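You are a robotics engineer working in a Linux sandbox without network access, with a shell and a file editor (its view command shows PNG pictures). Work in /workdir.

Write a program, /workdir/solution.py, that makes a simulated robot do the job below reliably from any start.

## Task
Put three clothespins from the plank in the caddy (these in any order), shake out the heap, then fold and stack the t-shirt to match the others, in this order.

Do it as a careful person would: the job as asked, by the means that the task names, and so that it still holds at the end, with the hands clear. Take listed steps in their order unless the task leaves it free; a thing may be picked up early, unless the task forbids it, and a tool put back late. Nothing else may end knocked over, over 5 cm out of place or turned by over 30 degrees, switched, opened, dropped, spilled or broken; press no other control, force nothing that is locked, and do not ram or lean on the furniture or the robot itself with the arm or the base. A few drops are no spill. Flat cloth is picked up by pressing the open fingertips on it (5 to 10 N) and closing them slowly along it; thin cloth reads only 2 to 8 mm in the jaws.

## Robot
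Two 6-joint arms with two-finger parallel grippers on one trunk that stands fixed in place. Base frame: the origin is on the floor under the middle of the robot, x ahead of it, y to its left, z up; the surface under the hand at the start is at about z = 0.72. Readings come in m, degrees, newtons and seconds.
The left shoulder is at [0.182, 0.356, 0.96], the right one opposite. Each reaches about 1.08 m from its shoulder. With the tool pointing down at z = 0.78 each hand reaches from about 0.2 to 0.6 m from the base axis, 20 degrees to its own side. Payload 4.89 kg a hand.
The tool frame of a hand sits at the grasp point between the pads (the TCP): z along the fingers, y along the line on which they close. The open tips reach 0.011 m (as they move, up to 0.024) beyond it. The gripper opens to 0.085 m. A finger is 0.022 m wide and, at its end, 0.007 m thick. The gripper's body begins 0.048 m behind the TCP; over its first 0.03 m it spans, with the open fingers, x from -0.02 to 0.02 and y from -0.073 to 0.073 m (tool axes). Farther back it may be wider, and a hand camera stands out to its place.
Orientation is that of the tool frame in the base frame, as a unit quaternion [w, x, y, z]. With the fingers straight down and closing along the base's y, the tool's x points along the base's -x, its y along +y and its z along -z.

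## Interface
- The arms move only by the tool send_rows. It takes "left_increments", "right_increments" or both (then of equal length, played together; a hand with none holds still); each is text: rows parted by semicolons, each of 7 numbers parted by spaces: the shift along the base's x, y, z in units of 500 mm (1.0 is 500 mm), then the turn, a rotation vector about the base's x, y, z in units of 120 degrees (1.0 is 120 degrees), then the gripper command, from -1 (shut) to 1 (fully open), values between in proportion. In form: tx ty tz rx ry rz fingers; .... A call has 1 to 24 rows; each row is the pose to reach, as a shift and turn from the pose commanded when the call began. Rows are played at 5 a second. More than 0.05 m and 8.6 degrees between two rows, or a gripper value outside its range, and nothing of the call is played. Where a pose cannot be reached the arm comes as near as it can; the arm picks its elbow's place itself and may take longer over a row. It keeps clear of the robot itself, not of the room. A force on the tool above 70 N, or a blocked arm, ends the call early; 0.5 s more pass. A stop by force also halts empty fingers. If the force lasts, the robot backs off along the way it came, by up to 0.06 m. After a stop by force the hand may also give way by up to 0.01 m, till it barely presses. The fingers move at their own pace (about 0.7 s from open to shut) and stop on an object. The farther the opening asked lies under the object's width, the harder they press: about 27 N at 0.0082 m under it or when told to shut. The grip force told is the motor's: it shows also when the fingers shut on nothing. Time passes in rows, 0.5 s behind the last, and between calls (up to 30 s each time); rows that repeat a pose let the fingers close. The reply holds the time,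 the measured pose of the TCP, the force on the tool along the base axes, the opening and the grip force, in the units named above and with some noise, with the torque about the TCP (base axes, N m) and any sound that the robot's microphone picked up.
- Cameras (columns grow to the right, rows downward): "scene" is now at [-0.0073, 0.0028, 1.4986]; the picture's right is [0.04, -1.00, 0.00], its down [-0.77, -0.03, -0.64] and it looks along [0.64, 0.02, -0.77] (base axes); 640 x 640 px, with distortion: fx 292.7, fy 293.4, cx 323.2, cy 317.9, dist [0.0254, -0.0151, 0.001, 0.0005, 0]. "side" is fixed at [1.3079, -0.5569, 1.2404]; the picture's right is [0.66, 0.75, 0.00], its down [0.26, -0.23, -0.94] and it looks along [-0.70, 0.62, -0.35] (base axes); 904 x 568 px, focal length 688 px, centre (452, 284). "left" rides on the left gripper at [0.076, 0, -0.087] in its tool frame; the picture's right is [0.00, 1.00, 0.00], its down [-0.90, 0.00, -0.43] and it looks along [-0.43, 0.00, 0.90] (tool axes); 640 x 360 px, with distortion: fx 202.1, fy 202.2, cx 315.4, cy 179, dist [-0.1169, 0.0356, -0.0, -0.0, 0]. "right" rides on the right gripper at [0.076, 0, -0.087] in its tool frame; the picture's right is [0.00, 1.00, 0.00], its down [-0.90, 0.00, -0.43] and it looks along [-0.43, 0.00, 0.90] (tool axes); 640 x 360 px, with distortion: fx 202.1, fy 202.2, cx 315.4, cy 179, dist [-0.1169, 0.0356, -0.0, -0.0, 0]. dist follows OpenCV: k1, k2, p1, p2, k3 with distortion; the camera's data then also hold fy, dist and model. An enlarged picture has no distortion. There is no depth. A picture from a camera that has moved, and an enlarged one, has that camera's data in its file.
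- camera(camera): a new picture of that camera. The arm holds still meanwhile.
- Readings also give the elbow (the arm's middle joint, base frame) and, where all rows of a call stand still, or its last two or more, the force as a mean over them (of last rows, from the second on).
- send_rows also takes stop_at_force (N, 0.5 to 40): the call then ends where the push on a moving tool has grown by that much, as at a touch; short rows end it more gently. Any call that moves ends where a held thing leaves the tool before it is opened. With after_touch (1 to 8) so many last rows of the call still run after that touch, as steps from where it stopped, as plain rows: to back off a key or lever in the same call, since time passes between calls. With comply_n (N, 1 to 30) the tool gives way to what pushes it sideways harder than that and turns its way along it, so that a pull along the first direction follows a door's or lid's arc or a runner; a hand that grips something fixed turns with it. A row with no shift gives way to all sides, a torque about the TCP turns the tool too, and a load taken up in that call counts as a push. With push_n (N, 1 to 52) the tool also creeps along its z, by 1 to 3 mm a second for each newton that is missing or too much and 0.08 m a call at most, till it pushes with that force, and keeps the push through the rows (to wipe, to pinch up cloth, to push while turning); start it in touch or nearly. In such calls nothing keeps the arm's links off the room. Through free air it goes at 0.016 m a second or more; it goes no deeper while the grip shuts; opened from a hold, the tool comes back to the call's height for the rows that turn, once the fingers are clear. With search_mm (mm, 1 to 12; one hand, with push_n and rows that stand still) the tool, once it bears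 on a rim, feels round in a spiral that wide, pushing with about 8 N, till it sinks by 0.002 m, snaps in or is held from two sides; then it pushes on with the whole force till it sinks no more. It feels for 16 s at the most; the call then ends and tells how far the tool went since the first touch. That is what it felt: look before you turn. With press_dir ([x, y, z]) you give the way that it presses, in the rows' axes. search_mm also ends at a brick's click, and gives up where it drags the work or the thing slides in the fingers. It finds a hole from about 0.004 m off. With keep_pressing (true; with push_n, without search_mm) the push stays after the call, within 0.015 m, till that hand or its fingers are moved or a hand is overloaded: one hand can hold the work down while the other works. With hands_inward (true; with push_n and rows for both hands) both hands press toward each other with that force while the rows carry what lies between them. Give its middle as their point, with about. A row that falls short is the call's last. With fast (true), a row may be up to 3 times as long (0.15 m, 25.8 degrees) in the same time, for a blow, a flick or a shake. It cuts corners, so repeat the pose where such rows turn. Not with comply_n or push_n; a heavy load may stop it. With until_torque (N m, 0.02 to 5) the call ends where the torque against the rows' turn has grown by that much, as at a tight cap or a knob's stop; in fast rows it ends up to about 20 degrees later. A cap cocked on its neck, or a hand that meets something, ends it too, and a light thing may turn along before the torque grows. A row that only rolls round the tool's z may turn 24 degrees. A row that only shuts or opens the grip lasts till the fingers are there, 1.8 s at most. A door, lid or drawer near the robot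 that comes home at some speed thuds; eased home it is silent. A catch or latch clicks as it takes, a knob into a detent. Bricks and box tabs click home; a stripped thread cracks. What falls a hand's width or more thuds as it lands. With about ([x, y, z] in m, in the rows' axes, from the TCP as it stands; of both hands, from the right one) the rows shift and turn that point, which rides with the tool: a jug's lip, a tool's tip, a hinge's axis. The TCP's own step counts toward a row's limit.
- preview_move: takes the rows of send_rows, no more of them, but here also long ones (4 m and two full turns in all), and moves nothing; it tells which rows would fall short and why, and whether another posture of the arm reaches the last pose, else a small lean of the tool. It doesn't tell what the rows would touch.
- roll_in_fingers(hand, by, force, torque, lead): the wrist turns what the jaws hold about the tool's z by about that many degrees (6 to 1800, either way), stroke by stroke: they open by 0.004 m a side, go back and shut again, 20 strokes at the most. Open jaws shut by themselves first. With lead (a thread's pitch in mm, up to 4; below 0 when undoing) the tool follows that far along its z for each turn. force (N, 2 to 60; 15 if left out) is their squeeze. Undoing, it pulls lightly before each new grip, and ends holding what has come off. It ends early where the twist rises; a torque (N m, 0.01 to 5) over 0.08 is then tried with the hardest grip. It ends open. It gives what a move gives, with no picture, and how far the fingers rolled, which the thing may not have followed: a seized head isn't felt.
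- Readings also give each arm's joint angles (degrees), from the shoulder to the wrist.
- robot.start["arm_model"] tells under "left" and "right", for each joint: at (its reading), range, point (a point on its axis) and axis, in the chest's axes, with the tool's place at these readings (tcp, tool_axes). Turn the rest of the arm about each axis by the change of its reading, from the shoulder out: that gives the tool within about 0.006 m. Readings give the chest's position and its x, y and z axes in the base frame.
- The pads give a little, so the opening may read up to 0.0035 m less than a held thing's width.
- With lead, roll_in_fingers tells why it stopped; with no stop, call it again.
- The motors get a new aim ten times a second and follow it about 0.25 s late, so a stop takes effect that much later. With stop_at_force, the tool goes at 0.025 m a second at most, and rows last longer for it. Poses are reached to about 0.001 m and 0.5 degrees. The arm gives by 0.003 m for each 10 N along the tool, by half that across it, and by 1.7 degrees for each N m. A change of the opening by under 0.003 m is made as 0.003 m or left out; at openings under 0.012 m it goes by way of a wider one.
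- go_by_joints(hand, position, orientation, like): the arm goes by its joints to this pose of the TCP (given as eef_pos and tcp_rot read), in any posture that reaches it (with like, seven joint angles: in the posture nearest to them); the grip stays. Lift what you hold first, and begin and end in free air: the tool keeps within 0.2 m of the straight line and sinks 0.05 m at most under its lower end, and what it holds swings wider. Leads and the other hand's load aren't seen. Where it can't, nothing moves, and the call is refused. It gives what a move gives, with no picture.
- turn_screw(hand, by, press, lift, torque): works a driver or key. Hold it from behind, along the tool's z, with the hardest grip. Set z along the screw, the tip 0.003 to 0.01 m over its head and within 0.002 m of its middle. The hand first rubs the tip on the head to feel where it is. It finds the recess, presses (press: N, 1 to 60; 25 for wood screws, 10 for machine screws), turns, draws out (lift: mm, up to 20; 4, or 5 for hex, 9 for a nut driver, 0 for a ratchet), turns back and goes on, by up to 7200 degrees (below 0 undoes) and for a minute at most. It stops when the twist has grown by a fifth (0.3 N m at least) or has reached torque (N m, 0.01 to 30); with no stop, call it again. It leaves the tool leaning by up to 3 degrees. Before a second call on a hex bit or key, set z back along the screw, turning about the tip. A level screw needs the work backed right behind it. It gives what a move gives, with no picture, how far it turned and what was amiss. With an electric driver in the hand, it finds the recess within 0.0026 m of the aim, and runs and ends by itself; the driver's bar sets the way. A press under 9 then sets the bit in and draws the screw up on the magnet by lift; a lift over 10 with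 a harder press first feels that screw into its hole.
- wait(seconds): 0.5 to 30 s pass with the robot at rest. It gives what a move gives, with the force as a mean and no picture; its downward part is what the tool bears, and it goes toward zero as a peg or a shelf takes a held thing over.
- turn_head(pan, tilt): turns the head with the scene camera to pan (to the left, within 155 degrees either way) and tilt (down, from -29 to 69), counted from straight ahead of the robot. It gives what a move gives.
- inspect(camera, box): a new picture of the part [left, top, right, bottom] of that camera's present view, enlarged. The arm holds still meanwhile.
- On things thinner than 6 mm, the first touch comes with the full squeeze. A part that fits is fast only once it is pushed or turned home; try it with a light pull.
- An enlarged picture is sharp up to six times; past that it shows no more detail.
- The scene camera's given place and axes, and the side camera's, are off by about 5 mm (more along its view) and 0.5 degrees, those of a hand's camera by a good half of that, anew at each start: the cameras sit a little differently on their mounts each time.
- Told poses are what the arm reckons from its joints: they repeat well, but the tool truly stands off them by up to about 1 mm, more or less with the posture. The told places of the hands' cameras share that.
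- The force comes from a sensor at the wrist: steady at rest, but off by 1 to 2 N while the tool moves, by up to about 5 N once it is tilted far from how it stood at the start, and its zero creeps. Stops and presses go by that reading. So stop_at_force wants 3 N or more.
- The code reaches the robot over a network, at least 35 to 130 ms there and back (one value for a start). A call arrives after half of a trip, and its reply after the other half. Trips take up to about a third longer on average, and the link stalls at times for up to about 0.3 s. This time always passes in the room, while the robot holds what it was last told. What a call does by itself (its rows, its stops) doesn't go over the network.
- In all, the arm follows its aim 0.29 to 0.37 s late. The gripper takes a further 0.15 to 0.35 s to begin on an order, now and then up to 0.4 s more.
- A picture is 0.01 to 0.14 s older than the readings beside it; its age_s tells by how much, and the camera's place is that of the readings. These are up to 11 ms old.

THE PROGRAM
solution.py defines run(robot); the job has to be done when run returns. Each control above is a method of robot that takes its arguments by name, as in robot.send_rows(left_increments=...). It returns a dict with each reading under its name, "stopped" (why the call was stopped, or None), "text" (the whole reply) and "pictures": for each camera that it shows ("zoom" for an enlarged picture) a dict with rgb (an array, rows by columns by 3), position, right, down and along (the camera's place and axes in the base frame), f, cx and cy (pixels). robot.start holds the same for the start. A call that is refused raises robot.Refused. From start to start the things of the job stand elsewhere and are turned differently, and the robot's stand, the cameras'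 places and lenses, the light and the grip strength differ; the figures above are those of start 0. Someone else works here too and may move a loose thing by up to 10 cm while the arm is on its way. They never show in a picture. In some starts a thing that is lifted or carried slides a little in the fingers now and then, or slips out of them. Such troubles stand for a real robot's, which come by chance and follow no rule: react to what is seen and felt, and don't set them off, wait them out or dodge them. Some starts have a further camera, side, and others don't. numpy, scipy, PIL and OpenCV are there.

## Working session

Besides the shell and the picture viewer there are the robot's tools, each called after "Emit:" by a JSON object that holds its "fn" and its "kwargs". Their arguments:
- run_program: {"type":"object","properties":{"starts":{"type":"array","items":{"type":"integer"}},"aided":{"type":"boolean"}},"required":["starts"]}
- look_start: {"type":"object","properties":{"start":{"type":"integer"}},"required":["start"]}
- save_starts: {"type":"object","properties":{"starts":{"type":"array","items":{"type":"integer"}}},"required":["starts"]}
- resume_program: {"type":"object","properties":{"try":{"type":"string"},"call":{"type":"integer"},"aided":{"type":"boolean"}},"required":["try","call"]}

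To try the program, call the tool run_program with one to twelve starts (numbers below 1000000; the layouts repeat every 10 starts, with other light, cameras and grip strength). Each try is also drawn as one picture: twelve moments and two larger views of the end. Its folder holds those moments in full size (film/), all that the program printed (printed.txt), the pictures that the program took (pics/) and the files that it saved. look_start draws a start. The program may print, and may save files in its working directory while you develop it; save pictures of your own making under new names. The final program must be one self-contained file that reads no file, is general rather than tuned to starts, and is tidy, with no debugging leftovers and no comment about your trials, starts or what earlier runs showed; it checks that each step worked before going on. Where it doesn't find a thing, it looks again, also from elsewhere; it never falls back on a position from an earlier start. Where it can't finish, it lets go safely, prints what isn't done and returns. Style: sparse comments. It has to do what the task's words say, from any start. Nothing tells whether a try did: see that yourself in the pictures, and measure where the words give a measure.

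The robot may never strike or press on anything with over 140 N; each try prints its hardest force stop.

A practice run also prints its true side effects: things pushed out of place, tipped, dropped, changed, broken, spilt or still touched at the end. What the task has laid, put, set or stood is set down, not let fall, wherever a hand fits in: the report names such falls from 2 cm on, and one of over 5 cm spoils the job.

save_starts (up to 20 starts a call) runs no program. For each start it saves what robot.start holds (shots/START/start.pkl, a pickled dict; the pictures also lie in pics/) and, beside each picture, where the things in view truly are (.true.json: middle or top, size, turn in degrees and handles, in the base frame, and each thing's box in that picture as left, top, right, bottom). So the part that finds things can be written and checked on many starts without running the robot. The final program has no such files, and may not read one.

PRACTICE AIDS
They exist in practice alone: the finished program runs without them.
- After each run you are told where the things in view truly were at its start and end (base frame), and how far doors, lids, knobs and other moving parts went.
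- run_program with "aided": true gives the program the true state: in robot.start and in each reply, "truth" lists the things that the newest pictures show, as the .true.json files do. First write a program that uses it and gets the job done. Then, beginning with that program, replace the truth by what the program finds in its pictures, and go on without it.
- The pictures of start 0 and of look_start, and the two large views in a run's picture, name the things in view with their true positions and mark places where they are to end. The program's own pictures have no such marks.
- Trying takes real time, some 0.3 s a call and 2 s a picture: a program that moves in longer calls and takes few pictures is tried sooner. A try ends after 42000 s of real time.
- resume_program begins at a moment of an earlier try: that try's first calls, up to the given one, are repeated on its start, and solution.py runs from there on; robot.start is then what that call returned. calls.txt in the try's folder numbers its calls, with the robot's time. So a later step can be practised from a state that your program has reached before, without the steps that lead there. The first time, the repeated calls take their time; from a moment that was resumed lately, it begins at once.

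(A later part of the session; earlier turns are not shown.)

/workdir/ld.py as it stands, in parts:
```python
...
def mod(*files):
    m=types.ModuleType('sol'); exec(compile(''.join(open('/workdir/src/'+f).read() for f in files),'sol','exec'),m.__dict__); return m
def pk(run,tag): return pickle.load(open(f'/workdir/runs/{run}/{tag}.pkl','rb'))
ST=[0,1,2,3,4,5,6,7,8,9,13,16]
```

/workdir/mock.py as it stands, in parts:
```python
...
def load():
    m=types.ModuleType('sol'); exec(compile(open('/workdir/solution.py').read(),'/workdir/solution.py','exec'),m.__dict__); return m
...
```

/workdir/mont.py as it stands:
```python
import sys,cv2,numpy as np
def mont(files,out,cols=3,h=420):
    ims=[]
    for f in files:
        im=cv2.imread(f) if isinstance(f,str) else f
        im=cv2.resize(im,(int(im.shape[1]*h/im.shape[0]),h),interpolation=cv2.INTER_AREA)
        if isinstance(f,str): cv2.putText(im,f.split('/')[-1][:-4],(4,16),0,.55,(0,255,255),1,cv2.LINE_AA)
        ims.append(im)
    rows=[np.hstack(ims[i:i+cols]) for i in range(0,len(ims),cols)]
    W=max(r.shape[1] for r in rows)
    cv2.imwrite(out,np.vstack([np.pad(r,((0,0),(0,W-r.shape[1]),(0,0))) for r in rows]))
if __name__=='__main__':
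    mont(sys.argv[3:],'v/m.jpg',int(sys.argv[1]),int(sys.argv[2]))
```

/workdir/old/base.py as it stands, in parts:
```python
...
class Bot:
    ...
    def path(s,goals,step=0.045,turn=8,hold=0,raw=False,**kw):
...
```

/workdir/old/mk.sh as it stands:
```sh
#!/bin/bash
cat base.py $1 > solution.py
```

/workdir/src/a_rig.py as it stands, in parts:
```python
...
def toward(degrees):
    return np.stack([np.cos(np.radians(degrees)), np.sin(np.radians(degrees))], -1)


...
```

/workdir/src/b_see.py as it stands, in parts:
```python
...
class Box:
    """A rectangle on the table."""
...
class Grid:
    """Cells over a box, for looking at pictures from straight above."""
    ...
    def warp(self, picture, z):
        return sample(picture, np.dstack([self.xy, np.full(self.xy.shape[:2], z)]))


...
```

View /workdir/v/m.jpg

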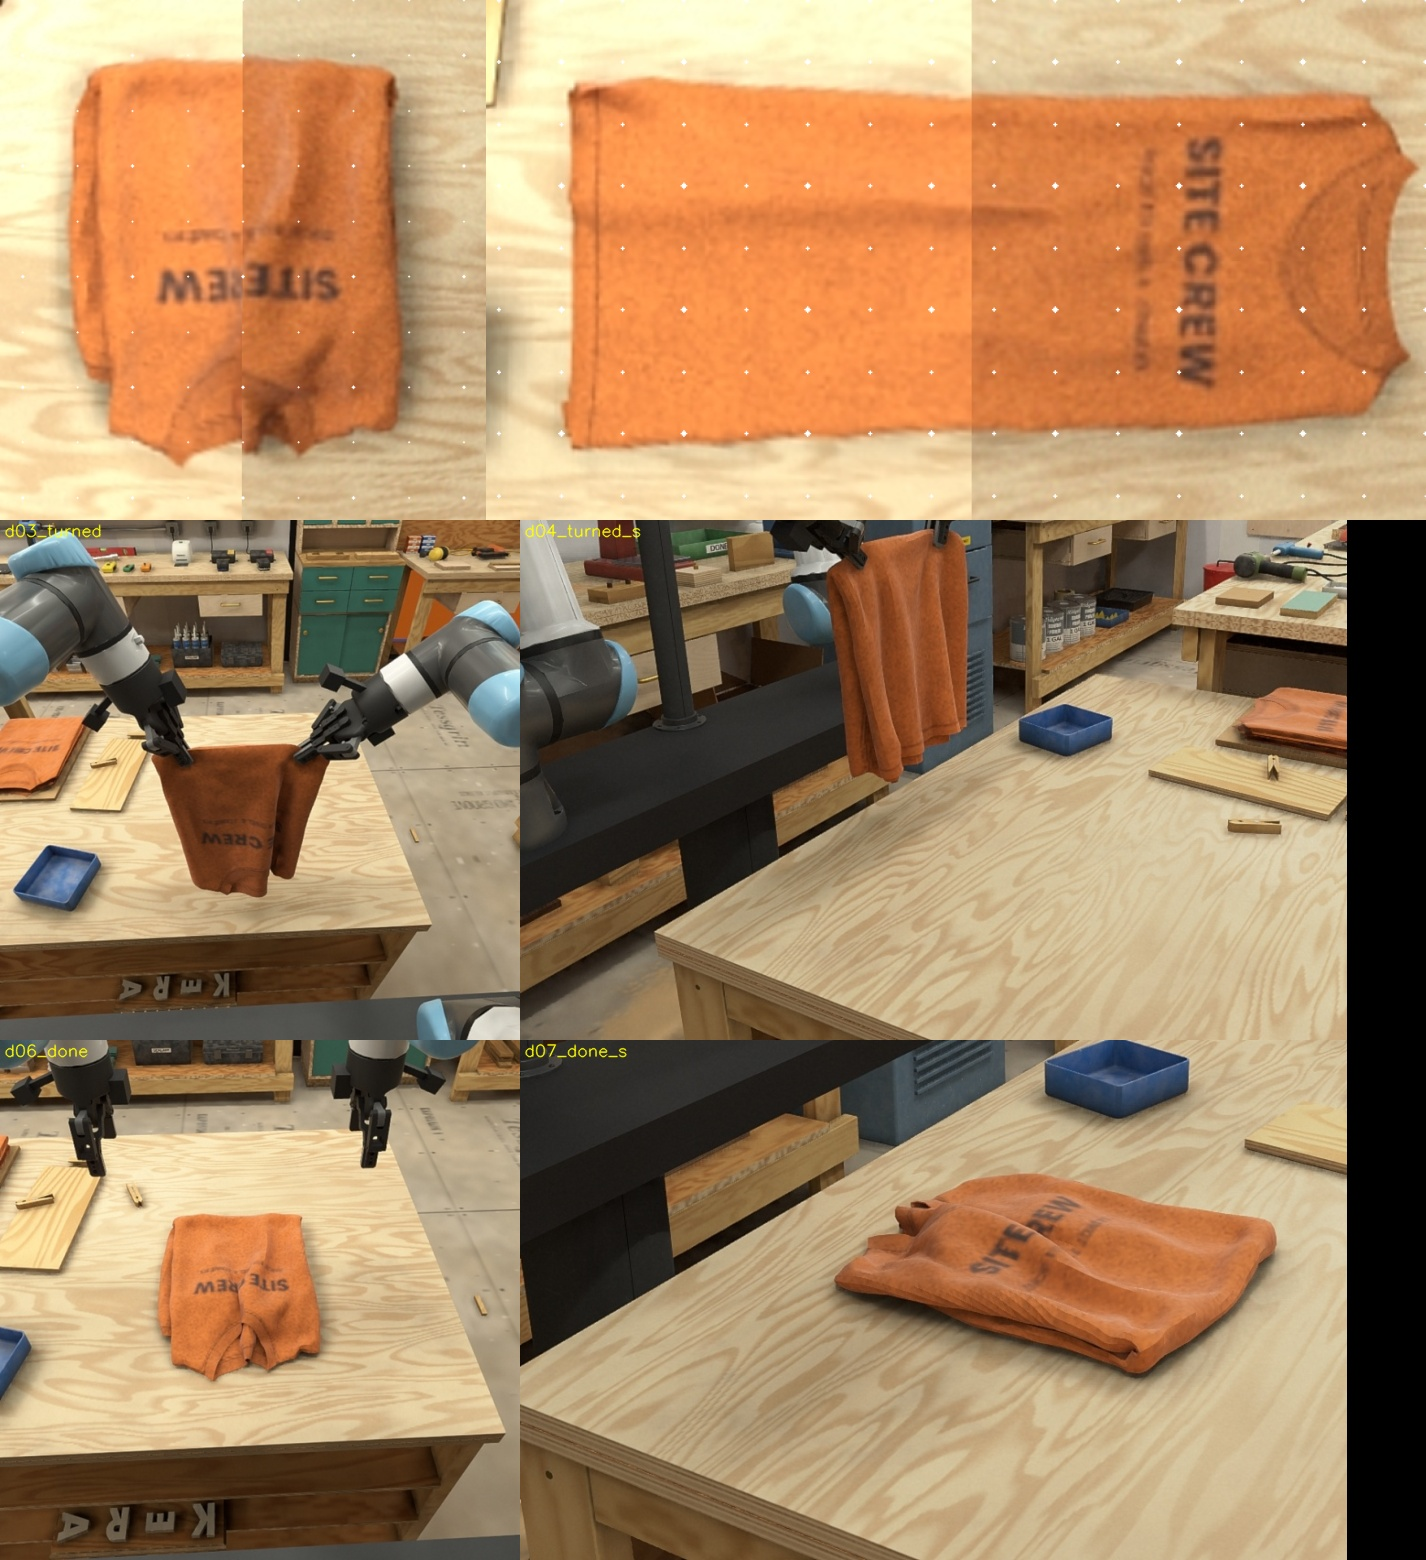

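```bash
cd /workdir; cat ld.py mk.sh; cat mock.py | head -90; ls runs/013_start0; cat runs/013_start0/solution.py | sed -n '/^def run/,$p'
```

```text
import pickle,glob,os,sys,types,numpy as np,cv2
from mont import mont
def mod(*files):
    m=types.ModuleType('sol'); exec(compile(''.join(open('/workdir/src/'+f).read() for f in files),'sol','exec'),m.__dict__); return m
def pk(run,tag): return pickle.load(open(f'/workdir/runs/{run}/{tag}.pkl','rb'))
ST=[0,1,2,3,4,5,6,7,8,9,13,16]
#!/bin/bash
cd /workdir/src; cat "$@" > ../solution.py
import pickle,json,sys,os,numpy as np,cv2,types
from scipy.spatial.transform import Rotation as Rot
def load():
    m=types.ModuleType('sol'); exec(compile(open('/workdir/solution.py').read(),'/workdir/solution.py','exec'),m.__dict__); return m
def quat(q): return Rot.from_quat([q[1],q[2],q[3],q[0]])
def links(h,p,R):
    s=1 if h=='left' else -1; B=np.array([.06,.42*s,.96]); z=R.apply([0,0,1.]); C=p-.242*z; d=C-B
    phi=np.arctan2(d[1],d[0])+s*np.arcsin(.134/max(np.hypot(*d[:2]),.135)); r=np.array([np.cos(phi),np.sin(phi),0]); n=np.array([-r[1],r[0],0])
    k=np.cross(z,n); W=C-.1*k/np.linalg.norm(k); u=(W-B)@r; w=W[2]-B[2]; D=np.hypot(u,w)
    a=np.arctan2(w,u)+np.arccos(np.clip((.425**2+D*D-.392**2)/(2*.425*D),-1,1)); E=B+.425*(np.cos(a)*r+[0,0,np.sin(a)]); off=-s*n*.134
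    segs=[(B-[0,0,.2],B+[0,0,.05],.075),(B+off,E+off,.062),(E+off,E,.06),(E,W-off,.048),(W-off*1.2,W+off*.3,.045),(W,C,.045),(C-.05*z,p-.09*z,.045),(p-.06*z-R.apply([0,.05,0]),p-.06*z+R.apply([0,.05,0]),.022),(p-.06*z,p+.015*z,.015),(p-.087*z,p-.087*z+R.apply([.076,0,0]),.022)]
    pts=np.array([[*(a+(b-a)*t),rr] for a,b,rr in segs for t in np.linspace(0,1,9)])
    return pts,D*np.sign(u+.05),np.degrees(phi)
class Mock:
    class Refused(Exception): pass
    def __init__(s,n):
        s.start=pickle.load(open(f'/workdir/shots/{n}/start.pkl','rb')); s.start['truth']=json.load(open(f'/workdir/shots/{n}/pics/000_scene.true.json'))['things']; s.st=dict(s.start); s.st['stopped']=None; s.n=0; s.tag=''
    def send_rows(s,**kw):
        s.n+=1; T={}; n=0; msg={}
        for h in('left','right'):
            p0=np.array(s.st[h+'_eef_pos']);R0=quat(s.st[h+'_tcp_rot']); T[h]=[(p0,R0)]
            if h+'_increments' in kw:
                rows=np.array([[float(v) for v in r.split()] for r in kw[h+'_increments'].split(';')]); n=len(rows); assert n<=24 and np.isfinite(rows).all()
                k=3 if kw.get('fast') else 1
                for r in rows:
                    p=p0+r[:3]*.5;R=Rot.from_rotvec(r[3:6]*120,degrees=True)*R0; pp,RR=T[h][-1]
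                    assert np.linalg.norm(p-pp)<=.05*k and np.degrees((R*RR.inv()).magnitude())<=8.6*k,(p,pp,np.degrees((R*RR.inv()).magnitude())); T[h].append((p,R))
                q=R.as_quat(); s.st[h+'_eef_pos']=list(p); s.st[h+'_tcp_rot']=[q[3],*q[:3]]; s.st[h+'_finger_gap']=max((rows[-1,6]+1)*.0425,.004)
        for i in range(1,n+1):
            L={}
            for h in T:
                p,R=T[h][min(i,len(T[h])-1)]; L[h],D,phi=links(h,p,R)
                if not .135<D<.815 and len(T[h])>1: msg['reach '+h]=(p.round(2),D.round(3))
                low=(L[h][9:,2]-L[h][9:,3]); low=np.delete(low,np.s_[63:72]).min()
                if low<.73: msg['low '+h]=round(low,3)
                z=R.apply([0,0,1.]); nn=np.array([-np.sin(np.radians(phi)),np.cos(np.radians(phi)),0]); k=np.cross(z,nn); k/=np.linalg.norm(k); x=R.apply([1.,0,0])
                j6=np.degrees(np.arctan2(np.cross(k,-x)@z,k@-x))
                if abs(j6)>165: msg['j6 '+h]=round(j6)
                mast=np.hypot(L[h][:,0],L[h][:,1])-L[h][:,3]
                if mast.min()<.08: msg['mast '+h]=round(mast.min(),2)
            a,b=L['left'],L['right']; d=np.linalg.norm(a[:,None,:3]-b[None,:,:3],axis=-1)-a[:,None,3]-b[None,:,3]
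            if d.min()<min(.045,msg.get('clear',(9,))[0]): ij=np.unravel_index(d.argmin(),d.shape); msg['clear']=(round(d.min(),3),int(ij[0]//9),int(ij[1]//9),i)
        if msg: print('  call',s.n,s.tag,msg)
        s.st['time_s']+=n*.2+.7
        return dict(s.st)
    def camera(s,camera): return {'pictures':s.start['pictures'],'truth':s.start['truth']}
    def inspect(s,camera,box): return {'pictures':{'zoom':s.start['pictures'][camera]},'truth':s.start['truth']}
    def __getattr__(s,k): return lambda **kw: dict(s.st)
def fake(m,R):
    S=m.Shirt; st={'stage':None,'n':0}
    for name in('hang_up','open_diagonal','lay_by_side','lay_by_hem','fold_sides','fold_in','fold_up','stack'):
        def mk(name,f):
            def g(self,*a,**k):
                if name=='fold_in': st['folds']=st.get('folds',[])+[float(a[0].local(list(a[1].values())[0][0])[0])]
                else: st['stage']=name; st['n']=0; R.tag=name
                return f(self,*a,**k)
            return g
        if hasattr(S,name): setattr(S,name,mk(name,getattr(S,name)))
    half=[(0,.237),(.43,.237),(.41,.27),(.51,.345),(.62,.235),(.68,.09)]
    def poly(B,h): return np.array([B.at(a,b) for a,b in h]+[B.at(a,-b) for a,b in h[::-1]])
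    def see(self,hands,z=0):
        s=st['stage']; st['n']+=1; P=self.rig.pose; B=self.spot
        if s=='hang_up' and not self.rig.holds(self.outer):
            t=[t for t in R.start['truth'] if t['name']=='orange t-shirt'][0]; pl=np.array(t['corners'])[:,:2]
        elif s=='hang_up':
            w=m.unit(P[self.outer][4:6]); e=P[self.outer][:2]; pl=np.array([e-.47*w,e-.2*w+.08*m.left_of(w),e-.2*w-.08*m.left_of(w)])
        elif s=='open_diagonal':
            a=P[self.inner][:2]; pl=np.array([a,a+[0,self.side*.7],a+[.44,self.side*.3]])
        elif s=='lay_by_side':
            pl=poly(self.hem,half)
        elif s=='lay_by_hem': pl=poly(B,half)
        elif s=='fold_sides':
            f=st.get('folds',[]); lo=.143 if any(x<.2 for x in f) else .237
            pl=poly(B,[(0,lo)]+([(.43,.143),(.66,.143),(.68,.09)] if any(x>.3 for x in f) else half[1:]))
        else: pl=poly(B,[(.31,.143),(.66,.143),(.68,.09)])
        g=self.grid; im=np.zeros(g.xy.shape[:2],np.uint8); cv2.fillPoly(im,[np.round((pl-g.xy[0,0])/g.cell).astype(np.int32)[:,::-1].copy()],1)
        self.points=g.xy[im>0]; self.ink=0.; return self.points
    S.see=see; S.front_shows=lambda self,*a: self.side<0
    ta=S.tauten
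    def tauten(self,c,a,z,w,most): return ta(self,c,a,z,w,0.7 if most>.72 else w+.04)
    S.tauten=tauten
if __name__=='__main__':
    os.makedirs('/tmp/mock',exist_ok=True); os.chdir('/tmp/mock')
    for n in sys.argv[1:]:
        print('start',n); os.system('rm -f /tmp/mock/*'); m=load(); R=Mock(n); fake(m,R); m.run(R); print(open('log.txt').readline().strip())
caddy.pkl
calls.txt
film
film.png
high_l.pkl
high_r.pkl
high_s.pkl
log.txt
mid0.pkl
mid1.pkl
midz0.pkl
midz1.pkl
pics
pile.pkl
pin0_0.pkl
pin0_1.pkl
pin1_0.pkl
pin1_1.pkl
pin2_0.pkl
pin2_1.pkl
printed.txt
solution.py
def run(robot):
    import json
    k=layout(robot); robot=Timed(robot); rig=Rig(robot); S=Known(k); names=[]
    h='left' if S.pile.centre[1]>S.heap[1] else 'right'; s=SIDE[h]
    def pic(c,tag,box=None):
        p=rig.picture(c) if box is None else robot.inspect(camera=c,box=box)['pictures']['zoom']
        import pickle; pickle.dump((p,robot.truth),open(tag+'.pkl','wb')); return p
    rig.move({q:to((0.5,0.33*SIDE[q]),1.36,0,(8,0),OPEN) for q in HANDS})
    pic('left','high_l'); pic('right','high_r'); pic('scene','high_s')
    seen={}
    for i,dx in enumerate((-0.13,0.1)):
        xy=S.plank.centre+[dx,0]; yaw=90*s
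        rig.move({h:to(xy+[0,-0.02*s],1.12,yaw,(0,0),OPEN)})
        pic(h,'mid%d'%i); pic(h,'midz%d'%i,[130,0,510,230])
        for t in robot.truth:
            if t['name']=='clothespin': seen[tuple(t['centre'][:2])]=t
    for i,t in enumerate(seen.values()):
        xy=np.array(t['centre'][:2]); ys=wrap(t['yaw'],180)+np.array([-180,0,180])
        p,c=grip_pose(h,xy,0.725,ys,np.zeros(3)); log('pin',t,p,c)
        back=-finger_axis(p[4:6])
        for j,(d,side) in enumerate(((0.16,0.03),(0.1,-0.03))):
            q=p[:3]+d*back
            rig.move({h:to(q[:2]+side*toward(p[3]+90),q[2],p[3],p[4:6],OPEN)}); pic(h,'pin%d_%d'%(i,j))
        rig.move({h:to(z=0.95)})
    rig.move({h:to(S.caddy.centre,0.95,0,(0,0),OPEN)}); pic(h,'caddy')
    rig.move({h:to(z=1.1)},{h:to(S.pile.centre-[0.03,0],1.15,0,(0,0),OPEN)}); pic(h,'pile')
    log(robot.start['text'] if 'text' in robot.start else '')
```

```bash
cd /workdir; cat > /tmp/o.py <<'E'
import sys; sys.path.insert(0,'/workdir')
from ld import *; from mont import mont
import numpy as np,cv2
M=mod(['a_rig.py','b_see.py'])
g=M.Grid(M.Box((.65,0),(1,0),1.2,2.4),.005)
ims=[]
for k in (0,2,3,6,16):
    for t in ('high_l','high_r','high_s'):
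        p,tr=pk('013_start%d'%k,t)
        ims.append(g.warp(p,.72).astype(np.uint8)[::-1,::-1,::-1].copy())
mont(ims,'v/m.jpg',3,240)
print(tr)
E
python3 /tmp/o.py
```

```text
Traceback (most recent call last):
  File "/tmp/o.py", line 4, in <module>
    M=mod(['a_rig.py','b_see.py'])
  File "/workdir/ld.py", line 4, in mod
    m=types.ModuleType('sol'); exec(compile(''.join(open('/workdir/src/'+f).read() for f in files),'sol','exec'),m.__dict__); return m
                                            ~~~~~~~^^^^^^^^^^^^^^^^^^^^^^^^^^^^^^^^^^^^^^^^^^^^^^^
  File "/workdir/ld.py", line 4, in <genexpr>
    m=types.ModuleType('sol'); exec(compile(''.join(open('/workdir/src/'+f).read() for f in files),'sol','exec'),m.__dict__); return m
                                                         ~~~~~~~~~~~~~~~^~
TypeError: can only concatenate str (not "list") to str
```

```bash
cd /workdir; sed -i "s/mod(\['a_rig.py','b_see.py'\])/mod('a_rig.py','b_see.py')/" /tmp/o.py; python3 /tmp/o.py
```

```text
[{'name': 'clothespin', 'centre': [0.311, -0.368, 0.728], 'size': [0.08, 0.018, 0.016], 'yaw': 148.0, 'tilt': 0, 'foot_top_z': [0.72, 0.736]}, {'name': 'peg tub', 'top': [0.835, -0.808, 0.724], 'size': [0.124, 0.134], 'yaw': 100.0}, {'name': 'clothespin', 'centre': [0.326, -0.452, 0.728], 'size': [0.08, 0.018, 0.016], 'yaw': 164.0, 'tilt': 0, 'foot_top_z': [0.72, 0.736]}, {'name': 'clothespin', 'centre': [0.551, -0.615, 0.742], 'size': [0.08, 0.018, 0.016], 'yaw': -89.0, 'tilt': 0, 'foot_top_z': [0.734, 0.75]}, {'name': 'orange t-shirt', 'centre': [0.784, 0.017, 0.764], 'corners': [[0.721, 0.113, 0.723], [0.677, -0.103, 0.727], [0.833, -0.105, 0.722], [0.868, 0.069, 0.782]], 'top_z': 0.864, 'own_corners': [[0.692, 0.039, 0.724], [0.8, 0.032, 0.722], [0.668, -0.08, 0.732], [0.738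, 0.095, 0.721]], 'lies_open': 0.12, 'neck': [0.879, -0.048, 0.724]}]
```

View /workdir/v/m.jpg

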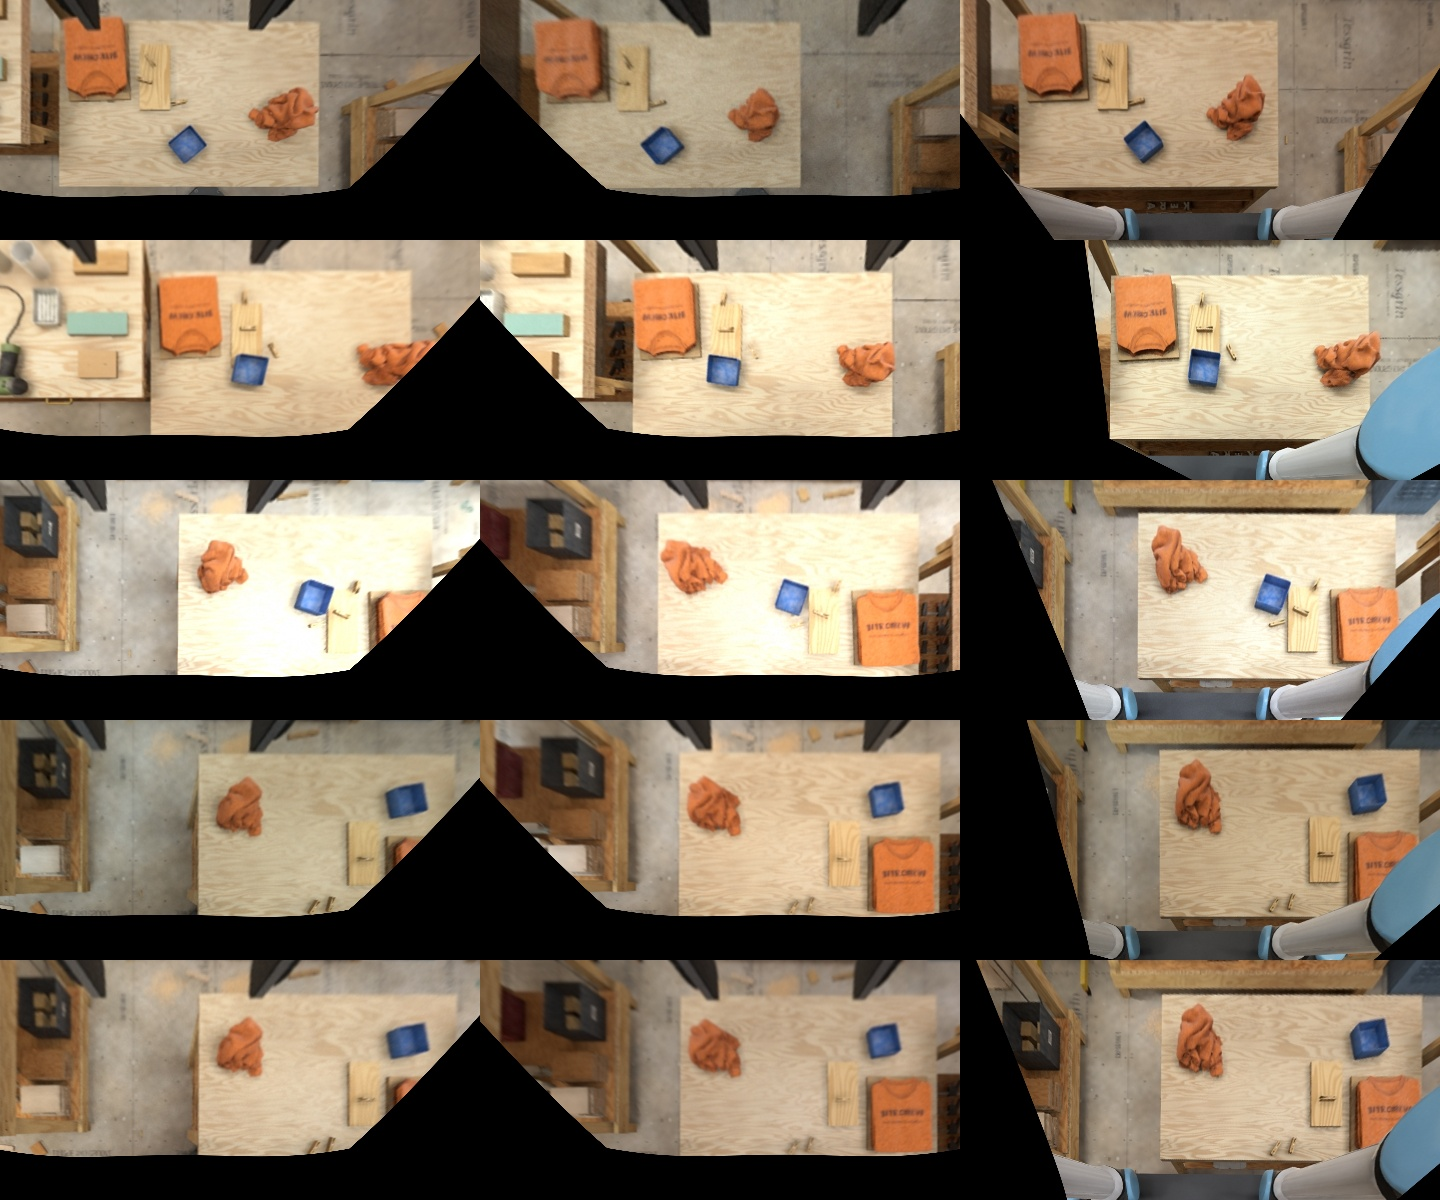

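```bash
cd /workdir; cat > /tmp/o.py <<'E'
import sys; sys.path.insert(0,'/workdir')
from ld import *; from mont import mont
import numpy as np,cv2
M=mod('a_rig.py','b_see.py')
ims=[]
for k in ST:
    pins={}
    for t in ('high_s','midz0','midz1'):
        p,tr=pk('013_start%d'%k,t)
        for q in tr:
            if q['name']=='clothespin': pins[tuple(q['centre'])]=q
    for q in pins.values():
        g=M.Grid(M.Box(q['centre'][:2],M.toward(q['yaw']),.13,.07),.001)
        row=[]
        for t in ('midz0','midz1'):
            p,tr=pk('013_start%d'%k,t)
            im=g.warp(p,q['centre'][2]).astype(np.uint8)[::-1,::-1,::-1].copy(); row.append(im)
        im=np.hstack(row); cv2.putText(im,'%d t%d z%.3f'%(k,q['tilt'],q['centre'][2]),(2,10),0,.35,(255,0,0),1); ims.append(im)
mont(ims,'v/m.jpg',9,170)
E
python3 /tmp/o.py
```

```text
(no output)
```

View /workdir/v/m.jpg

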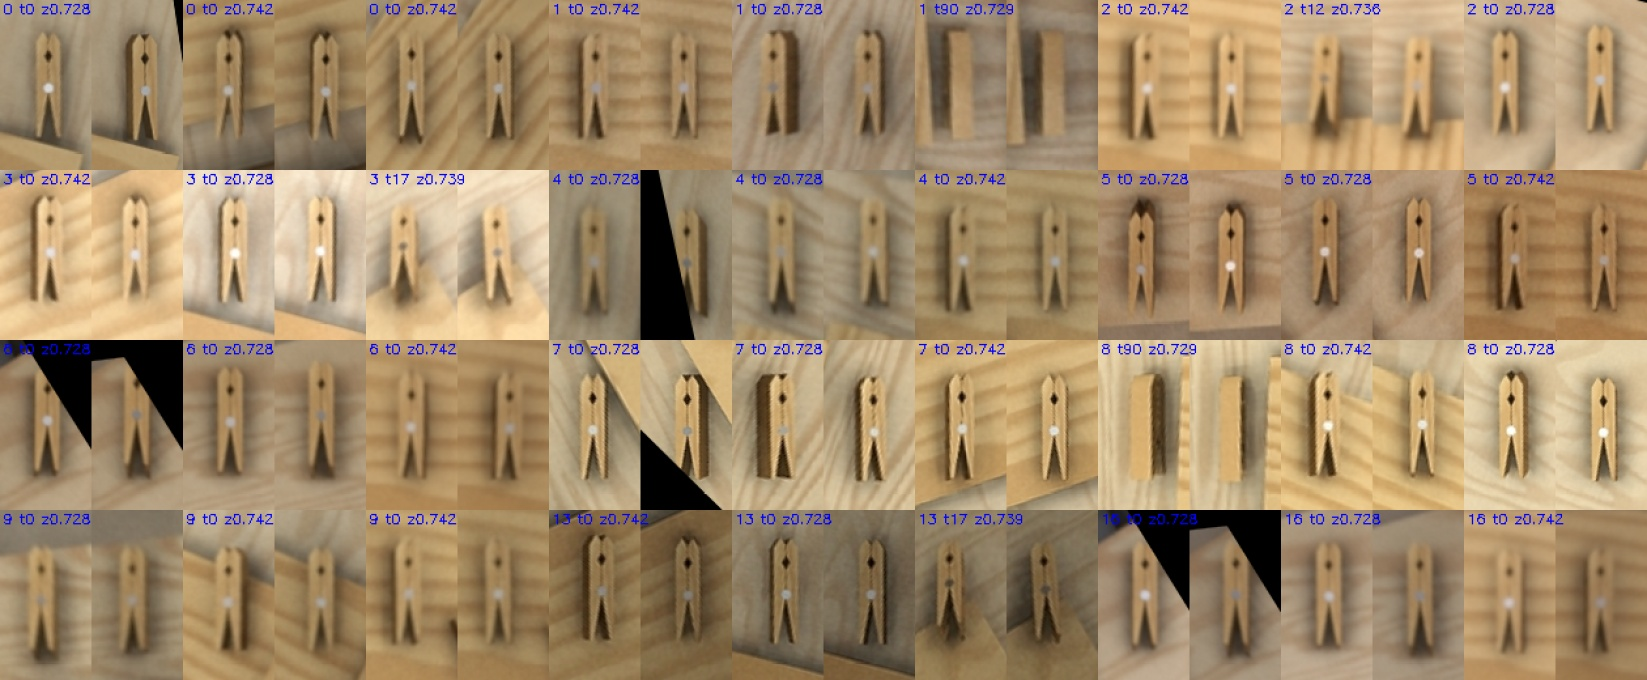

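```bash
cd /workdir; for r in 012_start1 009_start1 007_start1; do ls runs/$r | tr '\n' ' '; echo; done; sed -n '/^def run/,$p' runs/012_start1/solution.py; cut -c1-200 runs/012_start1/log.txt | head -50; cat runs/012_start1/printed.txt | head
```

```text
calls.txt film film.png log.txt pics printed.txt solution.py t1.jpg 
calls.txt film film.png log.txt pics printed.txt solution.py t1.jpg t2.jpg 
calls.txt film film.png log.txt pics printed.txt solution.py t0.jpg 
def run(robot):
    k=layout(robot); robot=Timed(robot); rig=Rig(robot); scene=Known(k); h='left'; P=scene.pile
    def top(tag):
        rig.move({h:to(z=0.95)},{h:to(P.at(-0.1,-0.08),1.15,0,(0,0),OPEN)})
        p=rig.picture(h); g=Grid(Box(P.at(-0.12,-0.1),(1,0),.75,.8),0.001); cv2.imwrite(tag+'.jpg',g.warp(p,0.735).astype(np.uint8)[::-1,::-1,::-1])
    def push(a,d,yaw,tilt,n):
        rig.move({h:to(a,0.85,yaw,tilt*d,0)},{h:to(z=0.727),'pace':0.03})
        for i in range(n):
            t=rig.move({h:to(a+0.015*(i+1)*d),'pace':0.008},touch=30); log('push',t,rig.force(h),rig.measured(h)[:3])
            if t: break
        rig.move({h:to(a)})
    B=Box((.83,.596),toward(-2),.37,.30) if k==1 else Box((.804,.604),toward(7),.37,.30)
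    if k==1:
        push(B.at(-.205),B.along,0,35,3); top('t1')
    else:
        push(np.array([.72,.425]),np.array([0,-1.]),90,0,3); top('t1')
  [1 send w9 t0.0+2.4] rows 8 l [0.611 0.604 0.747] F[-1.   1.1 -1. ] g0.0000/30
  [2 send w7 t2.4+1.2] rows 2 l [0.624 0.603 0.748] F[-8.3  0.8  0.6] g0.0000/27
push False [-8.3  0.8  0.6] [0.638 0.603 0.728]
  [3 send w9 t3.6+1.4] rows 2 l [0.638 0.604 0.75 ] F[-15.3   0.4   6.2] g0.0000/26
push False [-15.3   0.4   6.2] [0.651 0.603 0.73 ]
  [4 send w9 t5.0+1.2] rows 2 l [0.651 0.603 0.751] F[-18.    2.3   7.9] g0.0000/26
push False [-18.    2.3   7.9] [0.665 0.603 0.731]
  [5 send w6 t6.2+1.1] rows 1 l [0.612 0.604 0.746] F[ 0.   1.1 -1.7] g0.0000/30
  [6 send w7 t7.3+1.9] rows 4 l [0.738 0.511 1.175] F[-0.2 -0.2 -1. ] g0.0852/0
  [7 came w2 t9.2+0.0] 
```

View /workdir/runs/012_start1/film.png

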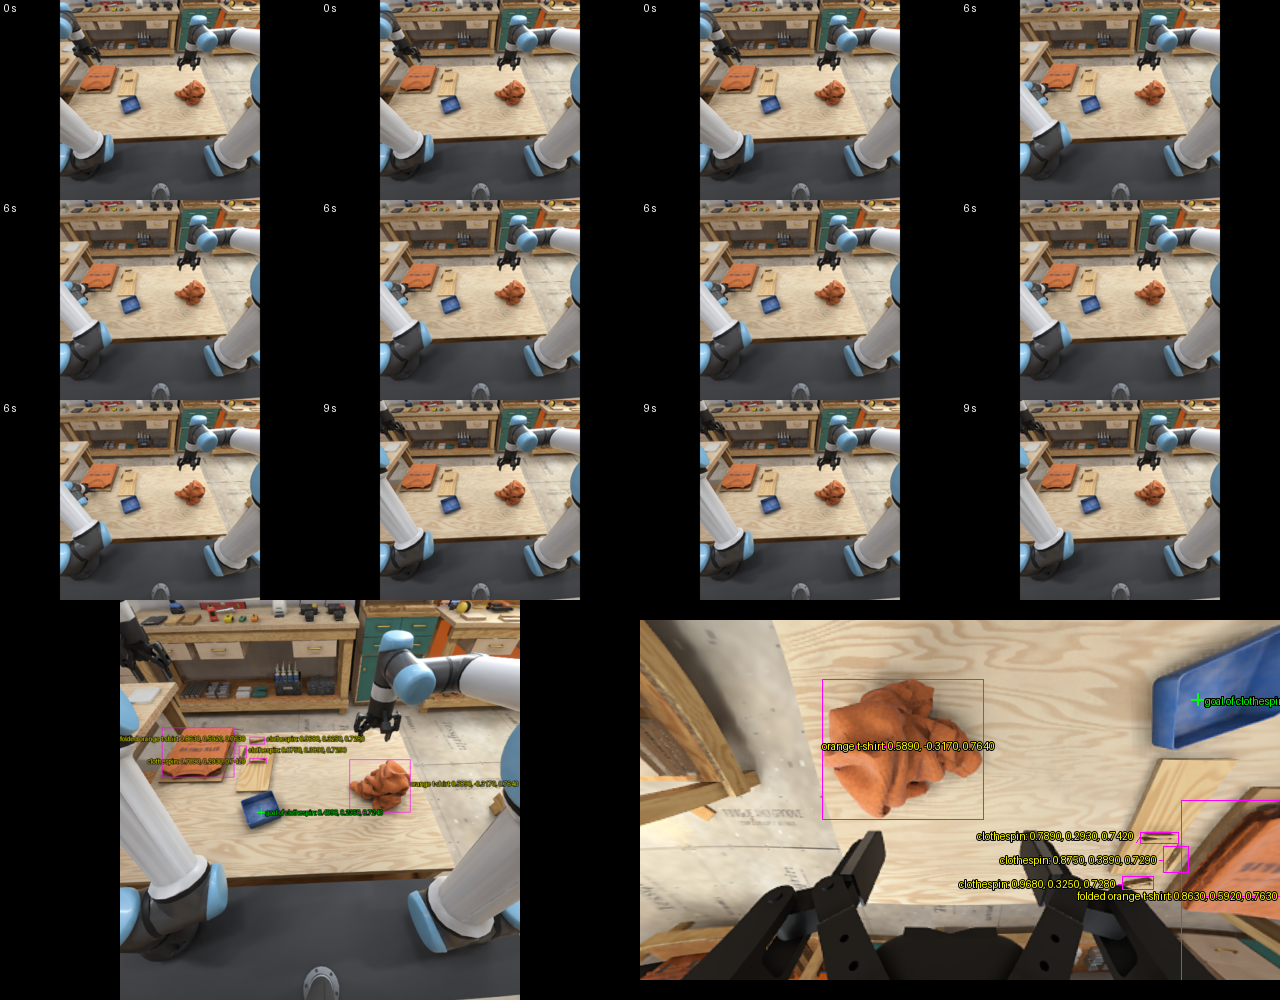

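```bash
cd /workdir; for r in 007_start1 009_start1; do sed -n '/^def run/,$p' runs/$r/solution.py; cut -c1-150 runs/$r/log.txt | head -24; done; python3 mont.py 3 420 runs/007_start1/t0.jpg runs/009_start1/t1.jpg runs/009_start1/t2.jpg runs/009_start9/t1.jpg runs/009_start9/t2.jpg runs/012_start1/t1.jpg
```

```text
def run(robot):
    k=layout(robot); robot=Timed(robot); rig=Rig(robot); scene=Known(k); h='left'; P=scene.pile
    def top(tag):
        rig.move({h:to(z=1.0)},{h:to(P.at(-0.05,-0.05),1.15,0,(0,0),OPEN)})
        p=rig.picture(h); g=Grid(Box(P.at(-0.05,-0.1),(1,0),.7,.8),0.001); cv2.imwrite(tag+'.jpg',g.warp(p,0.74).astype(np.uint8)[::-1,::-1,::-1])
        for t in robot.truth: log('  ',t)
    top('t0')
    if k==1:
        a=P.at(-0.1,0.185)
        rig.move({h:to(a,0.85,0,(0,0),0)},{h:to(z=0.724),'pace':0.03})
        for i in range(4):
            log('push',rig.move({h:to(P.at(-0.1,0.165-0.012*i)),'pace':0.01},touch=25),rig.force(h))
        rig.move({h:to(a)})
        top('t1')
        a=scene.plank.at(-0.19)
        rig.move({h:to(a,0.85,90,(0,0),0)},{h:to(z=0.724),'pace':0.03})
        for i in range(3):
            log('push plank',rig.move({h:to(scene.plank.at(-0.165+0.012*i)),'pace':0.01},touch=25),rig.force(h))
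        rig.move({h:to(a)})
        top('t2')
    else:
        a=P.at(-0.03,0)
        rig.move({h:to(a,0.85,0,(0,0),0)},{h:to(z=0.785),'pace':0.03})
        log('touch',rig.move({h:to(z=0.755),'pace':0.005},touch=12),rig.force(h),rig.pose[h])
        for i in range(4):
            rig.move({h:to(P.at(-0.03-0.02*(i+1))),'pace':0.01}); log('drag',rig.force(h))
        top('t1')
  [1 send w5 t0.0+1.6] rows 3 l [0.788 0.543 1.173] F[-0.5  0.  -1.6] g0.0852/0
  [2 came w2 t1.6+0.0] 
   {'name': 'clothespin', 'centre': [0.789, 0.293, 0.742], 'size': [0.08, 0.018, 0.016], 'yaw': 89.0, 'tilt': 0, 'foot_top_z': [0.734, 0.75]}
   {'name': 'peg tub', 'top': [0.489, 0.235, 0.724], 'size': [0.124, 0.134], 'yaw': 23.0}
   {'name': 'clothespin', 'centre': [0.968, 0.325, 0.728], 'size': [0.08, 0.018, 0.016], 'yaw': -77.0, 'tilt': 0, 'foot_top_z': [0.72, 0.736]}
   {'name': 'clothespin', 'centre': [0.875, 0.389, 0.729], 'size': [0.08, 0.018, 0.016], 'yaw': 176.0, 'tilt': 90, 'foot_top_z': [0.72, 0.738]}
   {'name': 'orange t-shirt', 'centre': [0.589, -0.317, 0.764], 'corners': [[0.551, -0.408, 0.782], [0.696, -0.359, 0.723], [0.607, -0.157, 0.727], [0
   {'name': 'folded orange t-shirt', 'centre': [0.838, 0.592, 0.763], 'size': [0.286, 0.372, 0.02], 'yaw': 90.0, 'tilt': 0, 'foot_top_z': [0.754, 0.77
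   {'name': 'folded orange t-shirt', 'centre': [0.821, 0.601, 0.743], 'size': [0.286, 0.372, 0.02], 'yaw': 87.0, 'tilt': 0, 'foot_top_z': [0.73, 0.756
  [3 send w7 t1.6+1.9] rows 9 l [0.74  0.769 0.878] F[-0.3 -1.5  0.1] g0.0000/0 STOP stopped in row 6 (left hand): the force on the tool passed its li
def run(robot):
    if robot.start['time_s']<1: return board_test(robot)
    v=ticket(); log('variant',v)
    k=8; robot=Timed(robot); rig=Rig(robot); scene=Known(k); S=Fold(rig,scene)
    debug_see(Fold); trace(Fold,'lay_across','ridge','drape','put')
    def zone(tag,z=1.4): snap(rig,tag,[[x,y,zz] for x in (S.near+.03,.9) for y in (S.middle-.36,S.middle+.36) for zz in (TABLE_Z,z)])
    def peek(tag):
        z=max(rig.pose['left'][2],.8)
        if tag in('hang','turned','done'): zone(tag,z)
        if tag!='laid': snap(rig,tag+'_s',[[x,y,zz] for x in (S.near+.03,.8) for y in (S.middle-.33,S.middle+.33) for zz in (TABLE_Z,z)],'side')
    S.peek=peek
    try:
        S.lay_across(S.span(),1)
        S.take_fold_line(1,jaw=(.045,.06)[v%2])
        S.drape(1,more=(.035,.06)[v%2]); peek('strip')
        S.take_cross_line(jaw=(.05,.065)[v%2])
        S.put(Box((.56,0),(1,0),.372,.286),TABLE_Z,more=(.01,.025)[v%2]); rig.pose['left'][2]=.8; peek('done')
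    except Trouble as e:
        log('TROUBLE',e); print(e); zone('trouble')
    print(robot.t)
  [1 send w5 t0.0+1.9] rows 6 l [0.65  0.467 0.767] F[-0.1 -0.3  0.2] g0.0000/30
  [2 send w5 t1.9+1.4] rows 8 l [0.65  0.467 0.757] F[-0.1 -0.3  0.1] g0.0000/29 STOP stopped in row 4 (left hand): the force on the tool changed by a
touch True [-0.1 -0.3  0.1] [ 0.65   0.467  0.733 -0.229  0.     0.     0.   ]
  [3 send w7 t3.3+1.3] rows 3 l [0.65  0.467 0.757] F[-4.  -1.1 16.1] g0.0000/27
pressed [-4.  -1.1 16.1]
  [4 send w5 t4.6+1.1] rows 2 l [0.617 0.469 0.749] F[ 0.   0.1 -0.3] g0.0000/30
drag [ 0.   0.1 -0.3] [-0.01, 0.0, 0.0]
  [5 send w4 t5.7+1.1] rows 2 l [0.583 0.47  0.75 ] F[ 0.6 -0.1 -1. ] g0.0000/29
drag [ 0.6 -0.1 -1. ] [0.01, 0.08, 0.0]
  [6 send w3 t6.8+1.2] rows 2 l [0.551 0.471 0.75 ] F[ 0.5 -0.3 -0.2] g0.0000/30
drag [ 0.5 -0.3 -0.2] [0.06, 0.08, -0.01]
  [7 send w4 t8.0+1.7] rows 5 l [0.738 0.512 1.173] F[-0.1 -1.1 -0.5] g0.0852/0
  [8 came w1 t9.7+0.0] 
   {'name': 'folded orange t-shirt', 'centre': [0.838, 0.592, 0.763], 'size': [0.286, 0.372, 0.02], 'yaw': 90.0, 'tilt': 0, 'foot_top_z': [0.754, 0.77
   {'name': 'folded orange t-shirt', 'centre': [0.821, 0.601, 0.743], 'size': [0.286, 0.372, 0.02], 'yaw': 87.0, 'tilt': 0, 'foot_top_z': [0.73, 0.756
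  [9 send w7 t9.7+2.7] rows 9 l [0.729 0.294 0.766] F[ 0.8 -0.4 -0.8] g0.0804/0
  [10 send w5 t12.4+1.4] rows 8 l [0.73  0.293 0.756] F[ 0.3 -0.3 -0.7] g0.0804/0 STOP stopped in row 5 (left hand): the force on the tool changed by 
touch True [ 0.3 -0.3 -0.7] [ 0.73   0.294  0.732 90.324  0.08   0.243  0.08 ]
  [11 send w5 t13.8+1.3] rows 3 l [0.73  0.294 0.755] F[ 0.3 -0.2  5.9] g0.0811/3
pressed [ 0.3 -0.2  5.9]
  [12 send w5 t15.1+1.1] rows 2 l [0.73  0.27  0.755] F[0.2 3.  6.1] g0.0811/3
drag [0.2 3.  6.1] [0.0, -0.32, 0.15]
  [13 send w5 t16.2+1.1] rows 2 l [0.73  0.244 0.755] F[-0.1  3.   5.6] g0.0808/2
drag [-0.1  3.   5.6] [-0.05, -0.33, 0.13]
```

View /workdir/v/m.jpg

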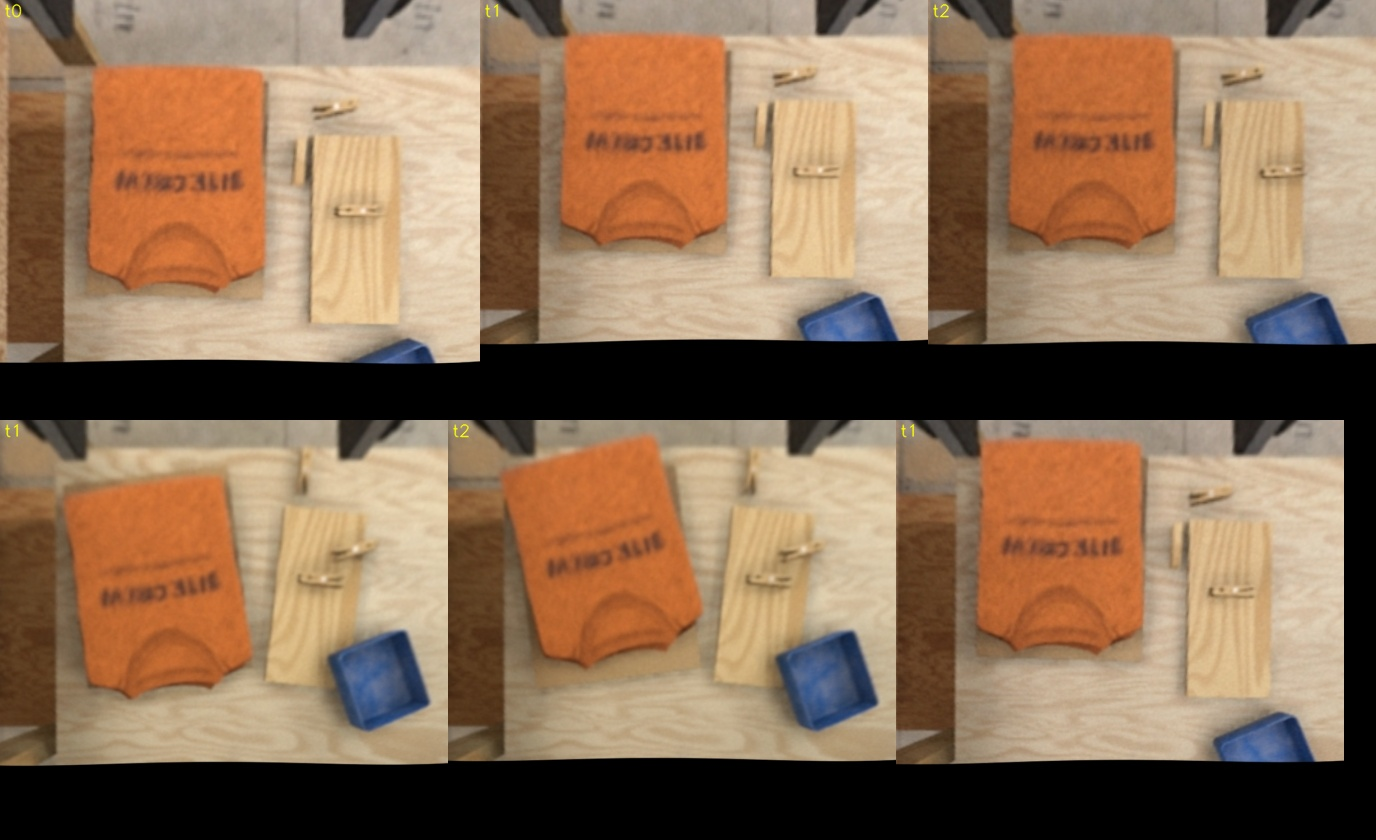

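```bash
cd /workdir; python3 - <<'E'
import pickle
s=pickle.load(open('shots/0/start.pkl','rb'))
for h in ('left','right'):
    m=s['arm_model'][h]
    print(h,{k:v for k,v in m.items() if k!='joints'} if isinstance(m,dict) else m)
    if isinstance(m,dict) and 'joints' in m:
        for j in m['joints']: print('  ',j)
print([k for k in s])
E
cat mock2.py; grep -h "joint" runs/014_start8/calls.txt | head -3; head -c 600 runs/014_start8/calls.txt
```

```text
left {'at': [-62.53, -16.9, 0.0, 117.26, 100.36, 89.97, -62.6], 'range': [[-170.0, 170.0], [-95.0, 112.0], [0.0, 0.0], [2.0, 164.0], [-66.0, 273.0], [-170.0, 170.0], [-175.0, 175.0]], 'point': [[0.06, 0.42, 0.0], [0.1824, 0.3564, 0.0], [0.1824, 0.3564, 0.0], [0.0092, 0.3071, 0.4066], [0.1871, 0.6493, 0.3362], [0.2998, 0.5907, 0.3362], [0.3459, 0.6794, 0.2362]], 'axis': [[0.0, 0.0, -1.0], [-0.8873, 0.4612, 0.0], [0.0, 0.0, 0.0], [-0.8873, 0.4612, 0.0], [0.8873, -0.4612, 0.0], [0.4612, 0.8873, 0.0002], [-0.0005, 0.0001, 1.0]], 'slides': [False, False, False, False, False, False, False], 'tcp': [0.346, 0.6794, 0.0942], 'tool_axes': [[-1.0, 0.0011, -0.0005], [0.0011, 1.0, -0.0001], [0.0005, -0.0001, -1.0]]}
right {'at': [22.56, 14.09, 0.0, 82.71, 96.85, 89.95, 22.58], 'range': [[-170.0, 170.0], [-95.0, 112.0], [0.0, 0.0], [2.0, 164.0], [-66.0, 273.0], [-170.0, 170.0], [-175.0, 175.0]], 'point': [[0.06, -0.42, 0.0], [0.0071, -0.2926, 0.0], [0.0071, -0.2926, 0.0], [0.1529, -0.3738, 0.4122], [0.5123, -0.2245, 0.3658], [0.4636, -0.1072, 0.3658], [0.556, -0.0688, 0.2659]], 'axis': [[0.0, 0.0, 1.0], [-0.3836, 0.9235, 0.0], [0.0, 0.0, 0.0], [-0.3836, 0.9235, 0.0], [0.3836, -0.9235, 0.0], [-0.9235, -0.3836, -0.0009], [0.0005, 0.0011, -1.0]], 'slides': [False, False, False, False, False, False, False], 'tcp': [0.5561, -0.0686, 0.1238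], 'tool_axes': [[-1.0, 0.0004, -0.0005], [0.0004, 1.0, 0.0011], [0.0005, 0.0011, -1.0]]}
['stopped', 'text', 'time_s', 'left_eef_pos', 'left_tcp_rot', 'left_force', 'left_moment', 'left_finger_gap', 'left_gripper_force', 'left_joint angles', 'left_elbow', 'right_eef_pos', 'right_tcp_rot', 'right_force', 'right_moment', 'right_finger_gap', 'right_gripper_force', 'right_joint angles', 'right_elbow', 'chest position', 'chest axes', 'head pan, tilt', 'pictures', 'arm_model']
from mock import *
os.makedirs('/tmp/mock',exist_ok=True); os.chdir('/tmp/mock'); os.system('rm -f /tmp/mock/*'); m=load(); R=Mock('8')
R.st['left_eef_pos']=[.587,.177,1.424]; R.st['right_eef_pos']=[.811,-.263,1.419]
for h,y in (('left',-62),('right',118)):
    q=m.rotation(m.to((0,0),0,y,(0,0),0)).as_quat(); R.st[h+'_tcp_rot']=[q[3],*q[:3]]; R.st[h+'_gripper_force']=20
R.start.update(R.st); n=[0]
def see(self,hands,z=0):
    n[0]+=1; c=(.64,-.03) if n[0]==1 else (.53,-.03); B=m.Box(c,(0,1),.62,.475 if n[0]==1 else .286); g=self.grid
    self.points=g.xy[B.distance(g.xy)<0]; self.chest=m.Box(B.at(-.15),B.along,0,0); self.ink=.6; return self.points
m.Fold.see=see; m.run(R); print(open('log.txt').read()[:6000])
1 1.4 s turn_head
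2 3.8 s send_rows
3 5.0 s send_rows
4 5.1 s camera
5 11.4 s send_rows
6 16.2 s send_rows
7 21.0 s send_rows
8 21.1 s camera
9 26.6 s send_rows
10 30.9 s send_rows
11 32.4 s send_rows
12 34.5 s send_rows
13 35.7 s send_rows
14 36.9 s send_rows
15 37.0 s camera
16 37.1 s inspect
17 42.0 s send_rows
18 45.4 s send_rows
19 45.5 s camera
20 53.5 s send_rows
21 58.1 s send_rows
22 60.3 s send_rows
23 61.5 s send_rows
24 67.8 s send_rows
25 71.7 s send_rows
26 71.8 s camera
27 72.0 s camera
28 78.5 s send_rows
29 82.5 s send_rows
30 89.1 s send_rows
31 90.7 s send_rows
32 94.2 s sen
```

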